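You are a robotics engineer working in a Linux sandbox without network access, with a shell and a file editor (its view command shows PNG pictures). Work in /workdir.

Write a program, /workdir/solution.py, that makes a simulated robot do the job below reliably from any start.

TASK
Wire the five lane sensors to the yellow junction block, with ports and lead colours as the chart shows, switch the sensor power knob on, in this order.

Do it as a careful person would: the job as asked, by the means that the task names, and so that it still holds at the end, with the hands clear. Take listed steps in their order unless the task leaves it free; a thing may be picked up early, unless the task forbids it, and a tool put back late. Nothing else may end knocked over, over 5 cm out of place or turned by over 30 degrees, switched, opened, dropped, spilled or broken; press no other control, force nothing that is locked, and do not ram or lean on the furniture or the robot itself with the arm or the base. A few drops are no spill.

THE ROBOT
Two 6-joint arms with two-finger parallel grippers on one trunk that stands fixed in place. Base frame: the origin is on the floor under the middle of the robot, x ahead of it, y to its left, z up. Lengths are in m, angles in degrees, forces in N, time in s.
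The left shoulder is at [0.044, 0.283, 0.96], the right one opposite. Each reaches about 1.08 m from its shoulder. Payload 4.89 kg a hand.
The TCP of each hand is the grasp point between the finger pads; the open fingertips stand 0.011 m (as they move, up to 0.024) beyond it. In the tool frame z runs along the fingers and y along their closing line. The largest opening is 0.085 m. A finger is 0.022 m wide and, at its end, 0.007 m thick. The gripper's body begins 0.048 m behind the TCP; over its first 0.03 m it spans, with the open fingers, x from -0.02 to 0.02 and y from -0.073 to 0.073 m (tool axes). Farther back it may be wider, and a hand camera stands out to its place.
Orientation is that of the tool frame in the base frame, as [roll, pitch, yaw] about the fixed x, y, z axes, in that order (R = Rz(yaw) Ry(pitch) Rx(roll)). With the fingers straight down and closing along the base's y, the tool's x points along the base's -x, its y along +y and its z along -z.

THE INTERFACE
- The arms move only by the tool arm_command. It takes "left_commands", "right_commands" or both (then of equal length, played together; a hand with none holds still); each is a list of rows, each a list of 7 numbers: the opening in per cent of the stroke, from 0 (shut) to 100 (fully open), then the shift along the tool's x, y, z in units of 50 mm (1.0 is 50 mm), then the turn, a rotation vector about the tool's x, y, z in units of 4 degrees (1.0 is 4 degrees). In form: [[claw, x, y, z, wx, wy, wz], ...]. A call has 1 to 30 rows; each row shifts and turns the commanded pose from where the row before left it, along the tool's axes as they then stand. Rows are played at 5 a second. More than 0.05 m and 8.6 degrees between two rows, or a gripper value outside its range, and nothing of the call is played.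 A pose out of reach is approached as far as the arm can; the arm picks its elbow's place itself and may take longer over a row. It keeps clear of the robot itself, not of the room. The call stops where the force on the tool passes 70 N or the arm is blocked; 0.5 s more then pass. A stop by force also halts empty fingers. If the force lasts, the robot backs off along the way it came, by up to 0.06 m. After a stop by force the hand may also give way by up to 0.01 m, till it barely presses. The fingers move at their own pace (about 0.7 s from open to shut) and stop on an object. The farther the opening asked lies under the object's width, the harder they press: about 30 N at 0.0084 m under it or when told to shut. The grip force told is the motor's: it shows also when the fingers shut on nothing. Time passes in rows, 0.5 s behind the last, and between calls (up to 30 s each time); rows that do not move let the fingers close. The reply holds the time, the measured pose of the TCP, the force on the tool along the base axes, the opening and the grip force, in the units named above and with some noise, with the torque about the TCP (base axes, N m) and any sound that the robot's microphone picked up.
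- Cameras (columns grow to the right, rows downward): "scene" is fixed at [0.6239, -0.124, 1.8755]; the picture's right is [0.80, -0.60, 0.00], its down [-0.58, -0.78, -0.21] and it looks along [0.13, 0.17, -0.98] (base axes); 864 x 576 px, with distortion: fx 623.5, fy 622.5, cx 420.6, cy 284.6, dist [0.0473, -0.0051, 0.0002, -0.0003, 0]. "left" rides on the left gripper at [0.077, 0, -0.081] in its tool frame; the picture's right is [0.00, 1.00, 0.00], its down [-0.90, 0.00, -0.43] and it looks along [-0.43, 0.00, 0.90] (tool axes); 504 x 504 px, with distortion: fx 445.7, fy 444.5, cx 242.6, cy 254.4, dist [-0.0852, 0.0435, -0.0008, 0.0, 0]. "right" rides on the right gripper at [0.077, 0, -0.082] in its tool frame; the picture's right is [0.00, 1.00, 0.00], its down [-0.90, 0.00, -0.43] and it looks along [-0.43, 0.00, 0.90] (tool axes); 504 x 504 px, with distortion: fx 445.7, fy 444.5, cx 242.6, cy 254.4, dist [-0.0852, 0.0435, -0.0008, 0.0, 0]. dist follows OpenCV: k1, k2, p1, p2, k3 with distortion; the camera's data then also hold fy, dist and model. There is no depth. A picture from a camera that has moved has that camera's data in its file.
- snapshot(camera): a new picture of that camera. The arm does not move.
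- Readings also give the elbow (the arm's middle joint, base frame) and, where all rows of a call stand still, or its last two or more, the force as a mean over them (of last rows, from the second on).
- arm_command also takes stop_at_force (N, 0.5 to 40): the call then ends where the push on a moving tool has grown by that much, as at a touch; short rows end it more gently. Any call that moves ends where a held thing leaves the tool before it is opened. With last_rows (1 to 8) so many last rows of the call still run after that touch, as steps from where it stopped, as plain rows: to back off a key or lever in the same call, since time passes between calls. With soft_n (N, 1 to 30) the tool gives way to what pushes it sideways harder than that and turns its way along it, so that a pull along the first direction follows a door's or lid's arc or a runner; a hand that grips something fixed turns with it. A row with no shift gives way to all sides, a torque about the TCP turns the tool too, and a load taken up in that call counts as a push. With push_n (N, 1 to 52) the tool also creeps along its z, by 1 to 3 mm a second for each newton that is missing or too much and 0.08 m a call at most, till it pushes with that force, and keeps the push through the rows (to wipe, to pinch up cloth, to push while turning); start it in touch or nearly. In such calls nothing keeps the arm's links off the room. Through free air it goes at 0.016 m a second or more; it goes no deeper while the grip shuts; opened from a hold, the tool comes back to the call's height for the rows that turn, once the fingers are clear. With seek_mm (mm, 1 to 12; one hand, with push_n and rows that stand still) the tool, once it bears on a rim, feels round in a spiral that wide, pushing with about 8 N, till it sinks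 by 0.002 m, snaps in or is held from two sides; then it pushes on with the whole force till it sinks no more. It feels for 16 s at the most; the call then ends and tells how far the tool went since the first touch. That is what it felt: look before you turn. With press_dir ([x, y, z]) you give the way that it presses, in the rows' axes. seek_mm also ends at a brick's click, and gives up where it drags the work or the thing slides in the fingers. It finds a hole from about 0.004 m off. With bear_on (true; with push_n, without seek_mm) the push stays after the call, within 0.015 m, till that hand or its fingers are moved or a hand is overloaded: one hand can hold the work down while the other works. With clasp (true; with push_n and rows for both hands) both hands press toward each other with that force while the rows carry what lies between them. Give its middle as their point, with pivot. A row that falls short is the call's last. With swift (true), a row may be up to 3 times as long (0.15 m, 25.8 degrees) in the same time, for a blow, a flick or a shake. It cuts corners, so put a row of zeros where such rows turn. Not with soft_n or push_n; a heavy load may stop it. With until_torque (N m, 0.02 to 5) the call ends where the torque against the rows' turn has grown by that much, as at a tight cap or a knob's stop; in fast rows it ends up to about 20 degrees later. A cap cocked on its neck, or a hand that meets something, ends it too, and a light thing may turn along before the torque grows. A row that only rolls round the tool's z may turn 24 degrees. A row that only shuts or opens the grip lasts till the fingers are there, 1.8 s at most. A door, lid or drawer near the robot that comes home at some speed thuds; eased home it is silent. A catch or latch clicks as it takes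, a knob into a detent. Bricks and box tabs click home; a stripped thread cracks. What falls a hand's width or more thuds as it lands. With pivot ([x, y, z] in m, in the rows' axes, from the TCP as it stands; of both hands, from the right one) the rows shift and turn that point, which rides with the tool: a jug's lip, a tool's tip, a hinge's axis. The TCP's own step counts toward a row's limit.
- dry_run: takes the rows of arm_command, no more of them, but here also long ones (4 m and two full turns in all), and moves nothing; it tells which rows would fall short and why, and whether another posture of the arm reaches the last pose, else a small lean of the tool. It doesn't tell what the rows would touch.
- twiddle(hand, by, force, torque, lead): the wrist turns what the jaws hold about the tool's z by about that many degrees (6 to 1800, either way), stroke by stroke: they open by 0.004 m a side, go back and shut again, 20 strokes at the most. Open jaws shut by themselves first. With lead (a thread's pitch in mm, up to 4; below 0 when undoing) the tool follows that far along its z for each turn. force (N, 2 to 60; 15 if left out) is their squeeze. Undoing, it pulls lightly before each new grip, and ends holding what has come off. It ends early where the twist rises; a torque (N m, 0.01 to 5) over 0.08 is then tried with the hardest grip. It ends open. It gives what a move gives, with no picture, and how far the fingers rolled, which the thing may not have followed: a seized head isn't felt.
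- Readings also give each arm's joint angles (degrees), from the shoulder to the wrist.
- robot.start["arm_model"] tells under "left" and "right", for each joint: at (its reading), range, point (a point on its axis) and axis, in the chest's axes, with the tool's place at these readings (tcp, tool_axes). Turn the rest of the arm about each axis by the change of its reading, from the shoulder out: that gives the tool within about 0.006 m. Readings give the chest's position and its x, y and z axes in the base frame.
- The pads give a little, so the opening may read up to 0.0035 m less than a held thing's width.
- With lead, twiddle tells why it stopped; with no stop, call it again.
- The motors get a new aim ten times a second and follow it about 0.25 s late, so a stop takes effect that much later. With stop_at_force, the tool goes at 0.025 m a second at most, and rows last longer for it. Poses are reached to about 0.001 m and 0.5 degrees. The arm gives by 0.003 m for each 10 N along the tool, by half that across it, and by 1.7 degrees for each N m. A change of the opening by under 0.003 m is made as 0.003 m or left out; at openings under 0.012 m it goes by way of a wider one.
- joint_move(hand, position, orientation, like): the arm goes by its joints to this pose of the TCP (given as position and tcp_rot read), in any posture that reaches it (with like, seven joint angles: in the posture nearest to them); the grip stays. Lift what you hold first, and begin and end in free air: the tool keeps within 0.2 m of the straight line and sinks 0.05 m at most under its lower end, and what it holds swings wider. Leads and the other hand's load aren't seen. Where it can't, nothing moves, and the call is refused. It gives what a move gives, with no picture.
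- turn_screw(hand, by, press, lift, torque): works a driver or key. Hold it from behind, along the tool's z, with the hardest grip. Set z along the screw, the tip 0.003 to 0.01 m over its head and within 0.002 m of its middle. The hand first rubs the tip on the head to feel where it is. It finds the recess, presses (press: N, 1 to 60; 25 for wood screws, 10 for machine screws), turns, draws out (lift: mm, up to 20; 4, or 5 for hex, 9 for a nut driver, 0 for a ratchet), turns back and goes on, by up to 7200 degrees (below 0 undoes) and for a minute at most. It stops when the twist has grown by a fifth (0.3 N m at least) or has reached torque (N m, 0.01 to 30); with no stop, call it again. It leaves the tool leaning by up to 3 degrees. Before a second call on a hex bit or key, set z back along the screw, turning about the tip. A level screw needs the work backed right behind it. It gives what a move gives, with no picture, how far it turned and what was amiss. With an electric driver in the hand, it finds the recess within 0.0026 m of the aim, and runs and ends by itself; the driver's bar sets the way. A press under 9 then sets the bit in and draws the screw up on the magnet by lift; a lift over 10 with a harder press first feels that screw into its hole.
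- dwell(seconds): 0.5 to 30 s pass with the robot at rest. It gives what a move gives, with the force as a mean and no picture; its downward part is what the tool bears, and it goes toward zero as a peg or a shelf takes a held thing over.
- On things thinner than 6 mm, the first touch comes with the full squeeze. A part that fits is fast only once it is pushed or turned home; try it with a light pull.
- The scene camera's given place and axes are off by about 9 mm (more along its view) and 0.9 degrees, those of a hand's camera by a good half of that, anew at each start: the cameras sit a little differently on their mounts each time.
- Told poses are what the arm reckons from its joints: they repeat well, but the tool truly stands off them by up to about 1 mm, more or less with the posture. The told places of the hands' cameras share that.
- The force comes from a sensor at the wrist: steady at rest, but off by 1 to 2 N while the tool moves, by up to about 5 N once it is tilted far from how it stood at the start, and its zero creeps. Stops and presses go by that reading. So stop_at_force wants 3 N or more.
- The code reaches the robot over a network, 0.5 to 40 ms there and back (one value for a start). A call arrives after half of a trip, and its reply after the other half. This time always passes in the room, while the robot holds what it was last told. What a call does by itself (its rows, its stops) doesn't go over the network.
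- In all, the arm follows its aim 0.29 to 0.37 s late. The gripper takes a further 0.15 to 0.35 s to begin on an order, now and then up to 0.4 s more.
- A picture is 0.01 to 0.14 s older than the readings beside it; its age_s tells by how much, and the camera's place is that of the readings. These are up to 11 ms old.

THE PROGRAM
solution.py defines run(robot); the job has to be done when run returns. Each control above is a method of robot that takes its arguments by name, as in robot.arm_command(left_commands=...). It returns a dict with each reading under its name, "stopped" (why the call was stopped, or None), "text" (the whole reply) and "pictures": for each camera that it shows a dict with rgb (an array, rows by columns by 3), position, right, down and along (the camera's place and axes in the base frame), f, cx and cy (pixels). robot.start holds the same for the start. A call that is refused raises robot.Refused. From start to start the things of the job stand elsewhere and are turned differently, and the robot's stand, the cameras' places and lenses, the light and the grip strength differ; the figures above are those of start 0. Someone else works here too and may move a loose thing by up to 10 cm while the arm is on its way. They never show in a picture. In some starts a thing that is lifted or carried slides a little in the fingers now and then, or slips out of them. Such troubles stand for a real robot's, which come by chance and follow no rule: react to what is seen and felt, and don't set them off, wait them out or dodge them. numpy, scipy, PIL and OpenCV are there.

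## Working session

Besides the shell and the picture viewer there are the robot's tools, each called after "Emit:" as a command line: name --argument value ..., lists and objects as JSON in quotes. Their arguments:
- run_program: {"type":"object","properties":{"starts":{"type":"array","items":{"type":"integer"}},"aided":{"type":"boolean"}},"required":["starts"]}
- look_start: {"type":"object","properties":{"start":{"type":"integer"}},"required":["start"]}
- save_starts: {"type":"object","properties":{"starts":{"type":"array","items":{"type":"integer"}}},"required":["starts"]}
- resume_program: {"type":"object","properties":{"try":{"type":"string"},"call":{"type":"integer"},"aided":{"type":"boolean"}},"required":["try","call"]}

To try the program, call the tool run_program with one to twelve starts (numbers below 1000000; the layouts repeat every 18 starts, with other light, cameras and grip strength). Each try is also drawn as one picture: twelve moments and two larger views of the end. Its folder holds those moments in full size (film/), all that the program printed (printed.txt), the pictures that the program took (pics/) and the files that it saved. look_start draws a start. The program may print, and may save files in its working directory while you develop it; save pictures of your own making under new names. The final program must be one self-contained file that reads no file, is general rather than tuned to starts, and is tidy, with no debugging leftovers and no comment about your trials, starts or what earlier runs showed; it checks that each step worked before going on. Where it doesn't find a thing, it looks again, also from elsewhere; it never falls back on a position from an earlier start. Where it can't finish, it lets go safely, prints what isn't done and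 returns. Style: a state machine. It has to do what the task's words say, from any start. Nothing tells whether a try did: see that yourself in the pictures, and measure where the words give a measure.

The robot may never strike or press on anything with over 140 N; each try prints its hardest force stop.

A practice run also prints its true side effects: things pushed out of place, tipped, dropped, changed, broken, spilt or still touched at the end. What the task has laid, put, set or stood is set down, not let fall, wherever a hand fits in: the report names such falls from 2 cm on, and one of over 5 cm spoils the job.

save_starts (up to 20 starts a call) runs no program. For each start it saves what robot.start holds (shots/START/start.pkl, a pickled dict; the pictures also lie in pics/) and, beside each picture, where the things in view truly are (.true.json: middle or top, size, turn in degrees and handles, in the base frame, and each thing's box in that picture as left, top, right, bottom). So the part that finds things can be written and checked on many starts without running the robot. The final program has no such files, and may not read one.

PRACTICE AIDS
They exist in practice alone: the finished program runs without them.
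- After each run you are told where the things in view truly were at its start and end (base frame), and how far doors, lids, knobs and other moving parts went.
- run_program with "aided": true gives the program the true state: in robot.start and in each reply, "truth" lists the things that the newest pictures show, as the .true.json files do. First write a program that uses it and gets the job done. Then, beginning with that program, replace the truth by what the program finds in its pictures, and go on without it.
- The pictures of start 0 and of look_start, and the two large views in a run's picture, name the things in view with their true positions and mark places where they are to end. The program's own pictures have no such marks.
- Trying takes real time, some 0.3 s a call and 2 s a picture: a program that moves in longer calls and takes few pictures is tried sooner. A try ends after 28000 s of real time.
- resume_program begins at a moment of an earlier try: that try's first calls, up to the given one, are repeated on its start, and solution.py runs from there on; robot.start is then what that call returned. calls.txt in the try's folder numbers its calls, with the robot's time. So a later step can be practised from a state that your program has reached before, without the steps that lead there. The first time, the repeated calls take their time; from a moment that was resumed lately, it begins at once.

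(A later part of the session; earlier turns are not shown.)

Emit:
run_program --starts '[36,37,38,39,40,42,43,44,45,46,47,77]' --aided true

```text
start 36: the program ran to its end; ended at 658 s after 318 calls; force stops 0; side effects: none; picture: runs/014_start36/film.png
truly, at the start (base frame, m): yellow lead middle [0.608, 0.093, 0.743]; yellow plug middle [0.598, 0.436, 0.747], turned 7.0 degrees; yellow plug middle [0.618, -0.249, 0.747], turned 6.0 degrees; red lead middle [0.66, 0.127, 0.743]; red plug middle [0.649, 0.481, 0.747], turned 5.0 degrees; red plug middle [0.671, -0.227, 0.747], turned 4.0 degrees; blue lead middle [0.704, 0.1, 0.743]; blue plug middle [0.705, 0.442, 0.747], turned 10.0 degrees; blue plug middle [0.705, -0.242, 0.747], turned 3.0 degrees; green lead middle [0.743, 0.027, 0.743]; green plug middle [0.746, 0.381, 0.747], turned 172.0 degrees; green plug middle [0.742, -0.328, 0.747], turned 168.0 degrees; grey lead middle [0.833, 0.141, 0.743]; grey plug middle [0.822, 0.483, 0.747], turned 176.0 degrees; grey plug middle [0.845, -0.201, 0.747], turned 179.0 degrees; sensor power knob middle [0.918, -0.075, 0.829], turned to 0.0 degrees (shut 0.0, open 90.0)
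truly, at the end (base frame, m): yellow lead middle [0.729, 0.097, 0.762]; yellow plug middle [0.853, 0.35, 0.78], turned 89.0 degrees; yellow plug middle [0.853, -0.147, 0.78], turned -100.0 degrees; red lead middle [0.71, 0.171, 0.757]; red plug middle [0.853, 0.415, 0.78], turned -95.0 degrees; red plug middle [0.853, -0.051, 0.78], turned -104.0 degrees; blue lead middle [0.718, 0.046, 0.754]; blue plug middle [0.853, 0.22, 0.78], turned 85.0 degrees; blue plug middle [0.853, -0.195, 0.78], turned -99.0 degrees; green lead middle [0.719, 0.098, 0.752]; green plug middle [0.853, 0.155, 0.78], turned 83.0 degrees; green plug middle [0.853, -0.003, 0.78], turned -94.0 degrees; grey lead middle [0.761, 0.132, 0.753]; grey plug middle [0.853, 0.285, 0.78], turned -91.0 degrees; grey plug middle [0.853, 0.045, 0.78], turned -101.0 degrees; sensor power knob middle [0.918, -0.075, 0.829], turned to 90.0 degrees (shut 0.0, open 90.0)
truly, parts that move: sensor power knob turns from 0 (shut) to 90 (open) degrees: 0 at the start, 0 to 90 on the way, 90 at the end
All five sensors are wired and the power is on.

start 37: the program ran to its end; ended at 922 s after 418 calls; force stops 0; side effects: none; picture: runs/014_start37/film.png
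truly, at the start (base frame, m): yellow lead middle [0.678, 0.239, 0.744]; yellow plug middle [0.711, 0.578, 0.747], turned -2.0 degrees; yellow plug middle [0.629, -0.098, 0.747], turned 174.0 degrees; red lead middle [0.664, 0.03, 0.745]; red plug middle [0.653, 0.36, 0.747], turned -16.0 degrees; red plug middle [0.731, -0.306, 0.747], turned 177.0 degrees; blue lead middle [0.67, 0.112, 0.746]; blue plug middle [0.687, 0.445, 0.747], turned 19.0 degrees; blue plug middle [0.631, -0.227, 0.747], turned 176.0 degrees; green lead middle [0.738, 0.049, 0.743]; green plug middle [0.807, 0.395, 0.747], turned 160.0 degrees; green plug middle [0.68, -0.296, 0.747], turned 178.0 degrees; grey lead middle [0.845, 0.222, 0.743]; grey plug middle [0.862, 0.56, 0.747], turned -14.0 degrees; grey plug middle [0.843, -0.119, 0.747], turned 177.0 degrees; sensor power knob middle [0.918, -0.025, 0.829], turned to 0.0 degrees (shut 0.0, open 90.0)
truly, at the end (base frame, m): yellow lead middle [0.727, 0.15, 0.756]; yellow plug middle [0.853, 0.4, 0.78], turned -88.0 degrees; yellow plug middle [0.853, -0.097, 0.779], turned -107.0 degrees; red lead middle [0.713, 0.228, 0.754]; red plug middle [0.853, 0.465, 0.78], turned -88.0 degrees; red plug middle [0.853, -0.001, 0.78], turned -91.0 degrees; blue lead middle [0.714, 0.072, 0.759]; blue plug middle [0.853, 0.27, 0.78], turned -92.0 degrees; blue plug middle [0.853, -0.145, 0.779], turned -75.0 degrees; green lead middle [0.766, 0.058, 0.751]; green plug middle [0.853, 0.205, 0.78], turned -74.0 degrees; green plug middle [0.853, 0.047, 0.78], turned -101.0 degrees; grey lead middle [0.805, 0.233, 0.754]; grey plug middle [0.863, 0.516, 0.747], turned 4.0 degrees; grey plug middle [0.853, 0.095, 0.78], turned -94.0 degrees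; sensor power knob middle [0.918, -0.025, 0.829], turned to 0.0 degrees (shut 0.0, open 90.0)
truly, parts that move: sensor power knob turns from 0 (shut) to 90 (open) degrees: 0 at the start, 0 to 0 on the way, 0 at the end
Stopped: the grey lead at sensor 3 didn't succeed.
Not done: the grey lead at sensor 3.
Not done: the power is not on.

start 38: the program ran to its end; ended at 628 s after 295 calls; force stops 0; side effects: none; picture: runs/014_start38/film.png
truly, at the start (base frame, m): yellow lead middle [0.664, 0.226, 0.743]; yellow plug middle [0.698, 0.567, 0.747], turned 2.0 degrees; yellow plug middle [0.63, -0.115, 0.747], turned 0.0 degrees; red lead middle [0.76, 0.073, 0.744]; red plug middle [0.669, 0.407, 0.748], turned -153.0 degrees; red plug middle [0.797, -0.263, 0.747], turned -20.0 degrees; blue lead middle [0.673, 0.134, 0.743]; blue plug middle [0.71, 0.473, 0.747], turned 177.0 degrees; blue plug middle [0.638, -0.206, 0.747], turned -2.0 degrees; green lead middle [0.81, 0.112, 0.743]; green plug middle [0.745, 0.459, 0.747], turned 125.0 degrees; green plug middle [0.865, -0.237, 0.747], turned 95.0 degrees; grey lead middle [0.751, 0.082, 0.744]; grey plug middle [0.792, 0.421, 0.747], turned 174.0 degrees; grey plug middle [0.754, -0.259, 0.747], turned 6.0 degrees; sensor power knob middle [0.918, -0.025, 0.829], turned to 0.0 degrees (shut 0.0, open 90.0)
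truly, at the end (base frame, m): yellow lead middle [0.729, 0.148, 0.757]; yellow plug middle [0.853, 0.4, 0.78], turned -101.0 degrees; yellow plug middle [0.853, -0.097, 0.78], turned -91.0 degrees; red lead middle [0.805, 0.184, 0.763]; red plug middle [0.853, 0.465, 0.78], turned -91.0 degrees; red plug middle [0.853, -0.001, 0.78], turned -139.0 degrees; blue lead middle [0.708, 0.056, 0.754]; blue plug middle [0.853, 0.27, 0.78], turned 134.0 degrees; blue plug middle [0.853, -0.145, 0.78], turned -95.0 degrees; green lead middle [0.797, 0.108, 0.754]; green plug middle [0.853, 0.205, 0.78], turned -47.0 degrees; green plug middle [0.853, 0.047, 0.781], turned -80.0 degrees; grey lead middle [0.724, 0.134, 0.754]; grey plug middle [0.853, 0.335, 0.78], turned -90.0 degrees; grey plug middle [0.853, 0.095, 0.78], turned -92.0 degrees; sensor power knob middle [0.918, -0.025, 0.829], turned to 90.0 degrees (shut 0.0, open 90.0)
truly, parts that move: sensor power knob turns from 0 (shut) to 90 (open) degrees: 0 at the start, 0 to 90 on the way, 90 at the end
All five sensors are wired and the power is on.

start 39: the program ran to its end; ended at 614 s after 294 calls; force stops 0; side effects: none; picture: runs/014_start39/film.png
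truly, at the start (base frame, m): yellow lead middle [0.712, 0.154, 0.745]; yellow plug middle [0.708, 0.495, 0.747], turned 177.0 degrees; yellow plug middle [0.718, -0.186, 0.748], turned 1.0 degrees; red lead middle [0.641, -0.04, 0.744]; red plug middle [0.672, 0.313, 0.747], turned 175.0 degrees; red plug middle [0.612, -0.393, 0.747], turned -4.0 degrees; blue lead middle [0.67, -0.038, 0.743]; blue plug middle [0.602, 0.297, 0.747], turned 28.0 degrees; blue plug middle [0.739, -0.374, 0.747], turned 17.0 degrees; green lead middle [0.699, -0.037, 0.744]; green plug middle [0.755, 0.312, 0.747], turned 168.0 degrees; green plug middle [0.654, -0.384, 0.747], turned -179.0 degrees; grey lead middle [0.84, 0.005, 0.743]; grey plug middle [0.827, 0.348, 0.747], turned 176.0 degrees; grey plug middle [0.855, -0.337, 0.747], turned 179.0 degrees; sensor power knob middle [0.918, -0.125, 0.829], turned to 0.0 degrees (shut 0.0, open 90.0)
truly, at the end (base frame, m): yellow lead middle [0.73, 0.05, 0.756]; yellow plug middle [0.853, 0.3, 0.78], turned -91.0 degrees; yellow plug middle [0.853, -0.197, 0.78], turned 135.0 degrees; red lead middle [0.708, 0.135, 0.755]; red plug middle [0.853, 0.365, 0.78], turned -98.0 degrees; red plug middle [0.853, -0.101, 0.78], turned -89.0 degrees; blue lead middle [0.706, -0.04, 0.755]; blue plug middle [0.853, 0.17, 0.78], turned -84.0 degrees; blue plug middle [0.853, -0.245, 0.78], turned -115.0 degrees; green lead middle [0.743, -0.06, 0.752]; green plug middle [0.853, 0.105, 0.78], turned 58.0 degrees; green plug middle [0.853, -0.053, 0.78], turned -90.0 degrees; grey lead middle [0.768, 0.093, 0.75]; grey plug middle [0.853, 0.235, 0.78], turned 78.0 degrees; grey plug middle [0.853, -0.005, 0.78], turned -99.0 degrees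; sensor power knob middle [0.918, -0.125, 0.829], turned to 90.0 degrees (shut 0.0, open 90.0)
truly, parts that move: sensor power knob turns from 0 (shut) to 90 (open) degrees: 0 at the start, 0 to 90 on the way, 90 at the end
All five sensors are wired and the power is on.

start 40: the program ran to its end; ended at 669 s after 308 calls; force stops 0; side effects: none; picture: runs/014_start40/film.png
truly, at the start (base frame, m): yellow lead middle [0.603, 0.247, 0.743]; yellow plug middle [0.609, 0.59, 0.747], turned 5.0 degrees; yellow plug middle [0.597, -0.095, 0.747], turned 4.0 degrees; red lead middle [0.633, 0.167, 0.743]; red plug middle [0.654, 0.521, 0.747], turned 0.0 degrees; red plug middle [0.613, -0.187, 0.747], turned -1.0 degrees; blue lead middle [0.696, 0.228, 0.743]; blue plug middle [0.711, 0.57, 0.747], turned 10.0 degrees; blue plug middle [0.683, -0.114, 0.747], turned 1.0 degrees; green lead middle [0.807, 0.108, 0.743]; green plug middle [0.801, 0.462, 0.747], turned 2.0 degrees; green plug middle [0.813, -0.246, 0.747], turned -179.0 degrees; grey lead middle [0.785, 0.255, 0.744]; grey plug middle [0.761, 0.595, 0.747], turned 5.0 degrees; grey plug middle [0.851, -0.076, 0.747], turned -155.0 degrees; sensor power knob middle [0.918, 0.025, 0.829], turned to 0.0 degrees (shut 0.0, open 90.0)
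truly, at the end (base frame, m): yellow lead middle [0.728, 0.199, 0.761]; yellow plug middle [0.852, 0.45, 0.78], turned -77.0 degrees; yellow plug middle [0.853, -0.047, 0.78], turned -91.0 degrees; red lead middle [0.709, 0.273, 0.755]; red plug middle [0.853, 0.515, 0.78], turned -88.0 degrees; red plug middle [0.853, 0.049, 0.78], turned -98.0 degrees; blue lead middle [0.725, 0.153, 0.753]; blue plug middle [0.852, 0.32, 0.78], turned 93.0 degrees; blue plug middle [0.853, -0.095, 0.78], turned -111.0 degrees; green lead middle [0.756, 0.202, 0.753]; green plug middle [0.852, 0.255, 0.78], turned 72.0 degrees; green plug middle [0.853, 0.097, 0.78], turned -93.0 degrees; grey lead middle [0.702, 0.217, 0.753]; grey plug middle [0.853, 0.385, 0.78], turned -89.0 degrees; grey plug middle [0.853, 0.145, 0.78], turned -91.0 degrees; sensor power knob middle [0.918, 0.025, 0.829], turned to 90.0 degrees (shut 0.0, open 90.0)
truly, parts that move: sensor power knob turns from 0 (shut) to 90 (open) degrees: 0 at the start, 0 to 90 on the way, 90 at the end
All five sensors are wired and the power is on.

start 42: the program ran to its end; ended at 627 s after 290 calls; force stops 0; side effects: none; picture: runs/014_start42/film.png
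truly, at the start (base frame, m): yellow lead middle [0.731, 0.003, 0.743]; yellow plug middle [0.763, 0.342, 0.747], turned -13.0 degrees; yellow plug middle [0.733, -0.34, 0.747], turned 10.0 degrees; red lead middle [0.616, 0.003, 0.743]; red plug middle [0.605, 0.357, 0.747], turned 5.0 degrees; red plug middle [0.628, -0.352, 0.747], turned 4.0 degrees; blue lead middle [0.706, 0.112, 0.743]; blue plug middle [0.714, 0.454, 0.747], turned 7.0 degrees; blue plug middle [0.701, -0.231, 0.747], turned 4.0 degrees; green lead middle [0.829, 0.129, 0.743]; green plug middle [0.838, 0.484, 0.747], turned 171.0 degrees; green plug middle [0.823, -0.225, 0.747], turned 167.0 degrees; grey lead middle [0.784, 0.152, 0.743]; grey plug middle [0.782, 0.494, 0.747], turned 176.0 degrees; grey plug middle [0.787, -0.191, 0.747], turned 177.0 degrees; sensor power knob middle [0.918, -0.075, 0.829], turned to 0.0 degrees (shut 0.0, open 90.0)
truly, at the end (base frame, m): yellow lead middle [0.763, 0.09, 0.752]; yellow plug middle [0.853, 0.35, 0.78], turned -78.0 degrees; yellow plug middle [0.853, -0.147, 0.78], turned 89.0 degrees; red lead middle [0.708, 0.185, 0.757]; red plug middle [0.853, 0.415, 0.78], turned -85.0 degrees; red plug middle [0.853, -0.051, 0.78], turned -91.0 degrees; blue lead middle [0.707, 0.019, 0.753]; blue plug middle [0.853, 0.22, 0.78], turned 58.0 degrees; blue plug middle [0.853, -0.195, 0.78], turned -91.0 degrees; green lead middle [0.712, 0.136, 0.753]; green plug middle [0.853, 0.155, 0.779], turned 79.0 degrees; green plug middle [0.853, -0.003, 0.78], turned 91.0 degrees; grey lead middle [0.763, 0.137, 0.753]; grey plug middle [0.853, 0.285, 0.78], turned 90.0 degrees; grey plug middle [0.853, 0.045, 0.78], turned -90.0 degrees; sensor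 power knob middle [0.918, -0.075, 0.829], turned to 90.0 degrees (shut 0.0, open 90.0)
truly, parts that move: sensor power knob turns from 0 (shut) to 90 (open) degrees: 0 at the start, 0 to 90 on the way, 90 at the end
All five sensors are wired and the power is on.

start 43: the program ran to its end; ended at 842 s after 406 calls; force stops 0; side effects: none; picture: runs/014_start43/film.png
truly, at the start (base frame, m): yellow lead middle [0.651, -0.063, 0.743]; yellow plug middle [0.64, 0.279, 0.747], turned 51.0 degrees; yellow plug middle [0.676, -0.404, 0.747], turned 5.0 degrees; red lead middle [0.756, 0.115, 0.744]; red plug middle [0.705, 0.466, 0.747], turned 16.0 degrees; red plug middle [0.832, -0.229, 0.748], turned -137.0 degrees; blue lead middle [0.708, 0.032, 0.743]; blue plug middle [0.708, 0.371, 0.747], turned 76.0 degrees; blue plug middle [0.762, -0.303, 0.747], turned 35.0 degrees; green lead middle [0.816, 0.008, 0.743]; green plug middle [0.816, 0.363, 0.747], turned 170.0 degrees; green plug middle [0.818, -0.346, 0.747], turned 171.0 degrees; grey lead middle [0.779, -0.028, 0.743]; grey plug middle [0.779, 0.314, 0.747], turned 174.0 degrees; grey plug middle [0.785, -0.37, 0.747], turned 168.0 degrees; sensor power knob middle [0.918, -0.125, 0.829], turned to 0.0 degrees (shut 0.0, open 90.0)
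truly, at the end (base frame, m): yellow lead middle [0.73, 0.048, 0.757]; yellow plug middle [0.853, 0.3, 0.78], turned -114.0 degrees; yellow plug middle [0.853, -0.197, 0.78], turned 111.0 degrees; red lead middle [0.75, 0.171, 0.756]; red plug middle [0.853, 0.365, 0.78], turned 95.0 degrees; red plug middle [0.853, -0.101, 0.78], turned 88.0 degrees; blue lead middle [0.753, 0.016, 0.753]; blue plug middle [0.853, 0.17, 0.78], turned -83.0 degrees; blue plug middle [0.852, -0.244, 0.78], turned -98.0 degrees; green lead middle [0.759, 0.087, 0.753]; green plug middle [0.853, 0.105, 0.78], turned -72.0 degrees; green plug middle [0.853, -0.053, 0.78], turned -102.0 degrees; grey lead middle [0.755, 0.048, 0.753]; grey plug middle [0.853, 0.235, 0.78], turned -48.0 degrees; grey plug middle [0.853, -0.005, 0.78], turned -102.0 degrees; sensor power knob middle [0.918, -0.125, 0.829], turned to 90.0 degrees (shut 0.0, open 90.0)
truly, parts that move: sensor power knob turns from 0 (shut) to 90 (open) degrees: 0 at the start, 0 to 90 on the way, 90 at the end
All five sensors are wired and the power is on.

start 44: the program ran to its end; ended at 617 s after 301 calls; force stops 0; side effects: none; picture: runs/014_start44/film.png
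truly, at the start (base frame, m): yellow lead middle [0.611, 0.015, 0.743]; yellow plug middle [0.625, 0.357, 0.747], turned 3.0 degrees; yellow plug middle [0.597, -0.328, 0.747], turned 2.0 degrees; red lead middle [0.72, -0.079, 0.743]; red plug middle [0.67, 0.261, 0.748], turned -7.0 degrees; red plug middle [0.774, -0.421, 0.748], turned -2.0 degrees; blue lead middle [0.804, 0.095, 0.743]; blue plug middle [0.8, 0.429, 0.748], turned -10.0 degrees; blue plug middle [0.816, -0.243, 0.748], turned 22.0 degrees; green lead middle [0.715, -0.014, 0.743]; green plug middle [0.748, 0.338, 0.747], turned 166.0 degrees; green plug middle [0.681, -0.367, 0.747], turned 120.0 degrees; grey lead middle [0.79, -0.012, 0.744]; grey plug middle [0.82, 0.328, 0.748], turned 172.0 degrees; grey plug middle [0.787, -0.355, 0.748], turned 3.0 degrees; sensor power knob middle [0.918, -0.175, 0.829], turned to 0.0 degrees (shut 0.0, open 90.0)
truly, at the end (base frame, m): yellow lead middle [0.732, 0.001, 0.759]; yellow plug middle [0.853, 0.25, 0.78], turned -88.0 degrees; yellow plug middle [0.853, -0.247, 0.78], turned 113.0 degrees; red lead middle [0.71, 0.073, 0.755]; red plug middle [0.853, 0.315, 0.78], turned -88.0 degrees; red plug middle [0.853, -0.151, 0.78], turned -94.0 degrees; blue lead middle [0.741, -0.048, 0.753]; blue plug middle [0.853, 0.12, 0.78], turned 64.0 degrees; blue plug middle [0.853, -0.295, 0.78], turned -90.0 degrees; green lead middle [0.688, 0.007, 0.753]; green plug middle [0.853, 0.055, 0.78], turned -18.0 degrees; green plug middle [0.853, -0.103, 0.78], turned -82.0 degrees; grey lead middle [0.753, 0.065, 0.753]; grey plug middle [0.853, 0.185, 0.78], turned 56.0 degrees; grey plug middle [0.853, -0.055, 0.78], turned -95.0 degrees;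 sensor power knob middle [0.918, -0.175, 0.829], turned to 90.0 degrees (shut 0.0, open 90.0)
truly, parts that move: sensor power knob turns from 0 (shut) to 90 (open) degrees: 0 at the start, 0 to 90 on the way, 90 at the end
All five sensors are wired and the power is on.

start 45: the program ran to its end; ended at 935 s after 440 calls; force stops 0; side effects: none; picture: runs/014_start45/film.png
truly, at the start (base frame, m): yellow lead middle [0.725, -0.122, 0.744]; yellow plug middle [0.711, 0.214, 0.748], turned 10.0 degrees; yellow plug middle [0.674, -0.459, 0.747], turned 162.0 degrees; red lead middle [0.611, -0.004, 0.743]; red plug middle [0.618, 0.351, 0.747], turned 2.0 degrees; red plug middle [0.604, -0.358, 0.747], turned 1.0 degrees; blue lead middle [0.677, 0.034, 0.743]; blue plug middle [0.66, 0.376, 0.747], turned 13.0 degrees; blue plug middle [0.699, -0.307, 0.752], turned 112.0 degrees; green lead middle [0.798, -0.081, 0.744]; green plug middle [0.748, 0.255, 0.747], turned -9.0 degrees; green plug middle [0.847, -0.423, 0.747], turned -172.0 degrees; grey lead middle [0.807, -0.018, 0.743]; grey plug middle [0.812, 0.31, 0.747], turned 43.0 degrees; grey plug middle [0.801, -0.336, 0.747], turned -156.0 degrees; sensor power knob middle [0.918, -0.175, 0.829], turned to 0.0 degrees (shut 0.0, open 90.0)
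truly, at the end (base frame, m): yellow lead middle [0.769, -0.036, 0.753]; yellow plug middle [0.853, 0.249, 0.78], turned -84.0 degrees; yellow plug middle [0.852, -0.247, 0.78], turned 99.0 degrees; red lead middle [0.711, 0.066, 0.755]; red plug middle [0.853, 0.315, 0.78], turned -87.0 degrees; red plug middle [0.853, -0.151, 0.78], turned 95.0 degrees; blue lead middle [0.712, -0.059, 0.753]; blue plug middle [0.853, 0.12, 0.78], turned 82.0 degrees; blue plug middle [0.853, -0.295, 0.78], turned 74.0 degrees; green lead middle [0.761, 0.011, 0.754]; green plug middle [0.853, 0.055, 0.78], turned -87.0 degrees; green plug middle [0.853, -0.103, 0.78], turned -92.0 degrees; grey lead middle [0.763, 0.034, 0.754]; grey plug middle [0.853, 0.185, 0.78], turned -83.0 degrees; grey plug middle [0.853, -0.055, 0.78], turned -95.0 degrees; sensor power knob middle [0.918, -0.175, 0.829], turned to 90.0 degrees (shut 0.0, open 90.0)
truly, parts that move: sensor power knob turns from 0 (shut) to 90 (open) degrees: 0 at the start, 0 to 90 on the way, 90 at the end
All five sensors are wired and the power is on.

start 46: the program ran to its end; ended at 605 s after 293 calls; force stops 0; side effects: none; picture: runs/014_start46/film.png
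truly, at the start (base frame, m): yellow lead middle [0.623, 0.09, 0.743]; yellow plug middle [0.637, 0.432, 0.747], turned 3.0 degrees; yellow plug middle [0.609, -0.252, 0.747], turned 2.0 degrees; red lead middle [0.714, 0.246, 0.743]; red plug middle [0.761, 0.598, 0.747], turned -4.0 degrees; red plug middle [0.668, -0.105, 0.747], turned -5.0 degrees; blue lead middle [0.833, 0.235, 0.744]; blue plug middle [0.85, 0.575, 0.747], turned 175.0 degrees; blue plug middle [0.809, -0.106, 0.748], turned -12.0 degrees; green lead middle [0.684, 0.137, 0.743]; green plug middle [0.726, 0.489, 0.747], turned 165.0 degrees; green plug middle [0.644, -0.215, 0.747], turned 159.0 degrees; grey lead middle [0.808, 0.093, 0.743]; grey plug middle [0.772, 0.432, 0.747], turned 170.0 degrees; grey plug middle [0.851, -0.247, 0.747], turned -178.0 degrees; sensor power knob middle [0.918, -0.025, 0.829], turned to 0.0 degrees (shut 0.0, open 90.0)
truly, at the end (base frame, m): yellow lead middle [0.728, 0.153, 0.759]; yellow plug middle [0.853, 0.4, 0.78], turned -81.0 degrees; yellow plug middle [0.853, -0.097, 0.78], turned -90.0 degrees; red lead middle [0.723, 0.236, 0.752]; red plug middle [0.853, -0.001, 0.78], turned -96.0 degrees; blue lead middle [0.735, 0.077, 0.753]; blue plug middle [0.853, 0.27, 0.78], turned -78.0 degrees; blue plug middle [0.853, -0.145, 0.78], turned 69.0 degrees; green lead middle [0.692, 0.094, 0.753]; green plug middle [0.853, 0.205, 0.78], turned -51.0 degrees; green plug middle [0.853, 0.047, 0.78], turned 71.0 degrees; grey lead middle [0.716, 0.144, 0.753]; grey plug middle [0.853, 0.335, 0.78], turned -55.0 degrees; grey plug middle [0.853, 0.095, 0.78], turned -90.0 degrees; sensor power knob middle [0.918, -0.025, 0.829], turned to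 90.0 degrees (shut 0.0, open 90.0)
truly, parts that move: sensor power knob turns from 0 (shut) to 90 (open) degrees: 0 at the start, 0 to 90 on the way, 90 at the end
All five sensors are wired and the power is on.

start 47: the program ran to its end; ended at 649 s after 309 calls; force stops 0; side effects: none; picture: runs/014_start47/film.png
truly, at the start (base frame, m): yellow lead middle [0.618, -0.008, 0.743]; yellow plug middle [0.627, 0.335, 0.747], turned 2.0 degrees; yellow plug middle [0.608, -0.351, 0.747], turned 8.0 degrees; red lead middle [0.745, 0.134, 0.743]; red plug middle [0.77, 0.488, 0.747], turned -1.0 degrees; red plug middle [0.721, -0.219, 0.747], turned -1.0 degrees; blue lead middle [0.69, 0.108, 0.743]; blue plug middle [0.698, 0.45, 0.747], turned 4.0 degrees; blue plug middle [0.684, -0.235, 0.747], turned 10.0 degrees; green lead middle [0.654, -0.05, 0.743]; green plug middle [0.641, 0.303, 0.747], turned 179.0 degrees; green plug middle [0.648, -0.404, 0.747], turned -2.0 degrees; grey lead middle [0.765, -0.039, 0.743]; grey plug middle [0.795, 0.302, 0.747], turned 169.0 degrees; grey plug middle [0.737, -0.38, 0.747], turned 171.0 degrees; sensor power knob middle [0.918, -0.125, 0.829], turned to 0.0 degrees (shut 0.0, open 90.0)
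truly, at the end (base frame, m): yellow lead middle [0.729, 0.048, 0.76]; yellow plug middle [0.853, 0.3, 0.78], turned -78.0 degrees; yellow plug middle [0.853, -0.197, 0.78], turned -93.0 degrees; red lead middle [0.713, 0.136, 0.752]; red plug middle [0.853, 0.365, 0.78], turned -84.0 degrees; red plug middle [0.853, -0.101, 0.78], turned -110.0 degrees; blue lead middle [0.708, -0.025, 0.755]; blue plug middle [0.853, 0.17, 0.78], turned -91.0 degrees; blue plug middle [0.853, -0.245, 0.78], turned -95.0 degrees; green lead middle [0.68, 0.006, 0.754]; green plug middle [0.853, 0.105, 0.779], turned 72.0 degrees; green plug middle [0.853, -0.053, 0.78], turned -101.0 degrees; grey lead middle [0.71, 0.056, 0.753]; grey plug middle [0.853, 0.235, 0.78], turned 81.0 degrees; grey plug middle [0.853, -0.005, 0.78], turned -103.0 degrees; sensor power knob middle [0.918, -0.125, 0.829], turned to 90.0 degrees (shut 0.0, open 90.0)
truly, parts that move: sensor power knob turns from 0 (shut) to 90 (open) degrees: 0 at the start, 0 to 90 on the way, 90 at the end
All five sensors are wired and the power is on.

start 77: the program ran to its end; ended at 675 s after 304 calls; force stops 0; side effects: none; picture: runs/014_start77/film.png
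truly, at the start (base frame, m): yellow lead middle [0.615, -0.084, 0.745]; yellow plug middle [0.614, 0.258, 0.747], turned -8.0 degrees; yellow plug middle [0.615, -0.426, 0.747], turned 177.0 degrees; red lead middle [0.699, 0.136, 0.743]; red plug middle [0.675, 0.49, 0.747], turned 7.0 degrees; red plug middle [0.724, -0.217, 0.747], turned 7.0 degrees; blue lead middle [0.615, 0.0, 0.743]; blue plug middle [0.648, 0.336, 0.747], turned -6.0 degrees; blue plug middle [0.654, -0.338, 0.747], turned 17.0 degrees; green lead middle [0.802, -0.056, 0.743]; green plug middle [0.742, 0.294, 0.747], turned 180.0 degrees; green plug middle [0.869, -0.403, 0.747], turned -170.0 degrees; grey lead middle [0.822, 0.11, 0.743]; grey plug middle [0.796, 0.452, 0.747], turned 177.0 degrees; grey plug middle [0.862, -0.229, 0.747], turned 178.0 degrees; sensor power knob middle [0.918, -0.125, 0.829], turned to 0.0 degrees (shut 0.0, open 90.0)
truly, at the end (base frame, m): yellow lead middle [0.728, 0.052, 0.762]; yellow plug middle [0.853, 0.3, 0.78], turned 93.0 degrees; yellow plug middle [0.853, -0.197, 0.78], turned -16.0 degrees; red lead middle [0.72, 0.139, 0.752]; red plug middle [0.853, 0.365, 0.78], turned -85.0 degrees; red plug middle [0.853, -0.101, 0.78], turned 103.0 degrees; blue lead middle [0.708, -0.026, 0.756]; blue plug middle [0.853, 0.17, 0.78], turned -87.0 degrees; blue plug middle [0.853, -0.245, 0.78], turned -91.0 degrees; green lead middle [0.692, -0.006, 0.753]; green plug middle [0.853, 0.105, 0.78], turned 77.0 degrees; green plug middle [0.853, -0.053, 0.78], turned -120.0 degrees; grey lead middle [0.702, 0.056, 0.753]; grey plug middle [0.853, 0.235, 0.78], turned -82.0 degrees; grey plug middle [0.853, -0.005, 0.779], turned 117.0 degrees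; sensor power knob middle [0.918, -0.125, 0.829], turned to 90.0 degrees (shut 0.0, open 90.0)
truly, parts that move: sensor power knob turns from 0 (shut) to 90 (open) degrees: 0 at the start, 0 to 90 on the way, 90 at the end
All five sensors are wired and the power is on.
```

```bash
cd /workdir && python dev/seq.py 014; ls; wc -l dev/src/*
```

```text
014_start36 658 END cpu 22 |  A:.DRAW(g31.9) 5:pc!g 5:pci A:pci B:pci 4:pci C:pci 3:pci 2:pci E:pci F:pci 1:pcis VERIFY K K
014_start37 922 END cpu 46 |  A:.DRAW(g32.0) ?3 A:pci B:pci 5:pcis 4:pci 3:p!g!g!d 1:pci C:pci 2:pcis E:p(g17.3) 3:p!g!d F:pci E:pci 3:.DRAW(g23.5) 3:.DRAW(g23.5) 3:.DRAW(g24.5) 3:.DRAW(g24.5) 3:.DRAW(g24.0) 3:.DRAW(g31.2)!g 3:.DRAW(g25.3) 3:.DRAW(g24.5) 3:.DRAW(g24.0) 3:.DRAW(g24.0) GIVEUP
014_start38 628 END cpu 31 |  5:pci A:pci B:pci C:pci 4:pci 3:pci E:pci F:pci 2:pci 1:pcir VERIFY K K
014_start39 614 END cpu 24 |  5:pci A:pci B:pci 4:pci 3:pci E:pci F:pci 2:pci 1:pci C:pci VERIFY K K
014_start40 669 END cpu 24 |  A:.DRAW(g32.0) 5:p!gci A:pcis B:pcis 4:pci C:pcis 3:pci 2:pci E:pcir F:pci 1:pci VERIFY K K
014_start42 627 END cpu 23 |  5:pcis A:pci B:pci 4:pci 3:pci E:pci F:pci 2:pci 1:pcisr C:pci VERIFY K K
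014_start43 842 END cpu 39 |  A:pci 5:pci B:pci C:.DRAW(g32.0) C:pci 4:p!g!d E:pci F:pci 3:pci 2:pci 4:p!g!d 1:pci 4:.DRAW(g32.0)!g 4:.DRAW!g(g32.0)!g 4:.DRAW!g!d(g32.0)!g 4:.DRAW(g32.0)!g 4:.DRAW(g32.0)!g 4:.DRAW(g32.0) 4:pci VERIFY K K
014_start44 617 END cpu 26 |  5:pci 4:pci 3:p!gci C:.DRAW(g32.0) A:pci B:pci E:pci F:pci 2:pci 1:pci C:pci VERIFY K K
014_start45 935 END cpu 48 |  5:pci A:pci B:pci C:pci E:pci 4:pci 3:pci 2:pcisr 1:pcis F:.DRAW(g31.9)!g ?F SEARCH F:.DRAW(g31.9)!g F:.DRAW(g23.6) F:.DRAW(g31.9)!g ?F SEARCH F:.DRAW(g31.9)!g F:.DRAW(g31.9)!g ?F SEARCH F:.DRAW(g31.9)!g ?F SEARCH F:.DRAW(g31.9)!g F:.DRAW(g31.9) F:pci VERIFY K K
014_start46 605 END cpu 23 |  A:pci B:pci C:pci 4:pci 5:pci 3:pci 2:pcis E:pci F:pcis 1:pci VERIFY K K
014_start47 649 END cpu 25 |  2:.DRAW(g31.5) 5:pcis A:pci B:pci C:pci 3:pci 2:pci 1:pci E:pci F:pci 4:pci VERIFY K K
014_start77 675 END cpu 34 |  A:.DRAW(g32.0) 5:pci A:pcirsr B:pci 4:pci C:pci E:pci 3:pci 2:pci F:pci 1:pci VERIFY K K
dev
pics
runs
shots
solution.py
start0
  218 dev/src/10_base.py
  203 dev/src/20_view.py
   90 dev/src/30_chart.py
  228 dev/src/40_sight.py
  108 dev/src/50_arm.py
  148 dev/src/60_plan.py
  570 dev/src/70_job.py
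   86 dev/src/90_dev.py
 1651 total
```

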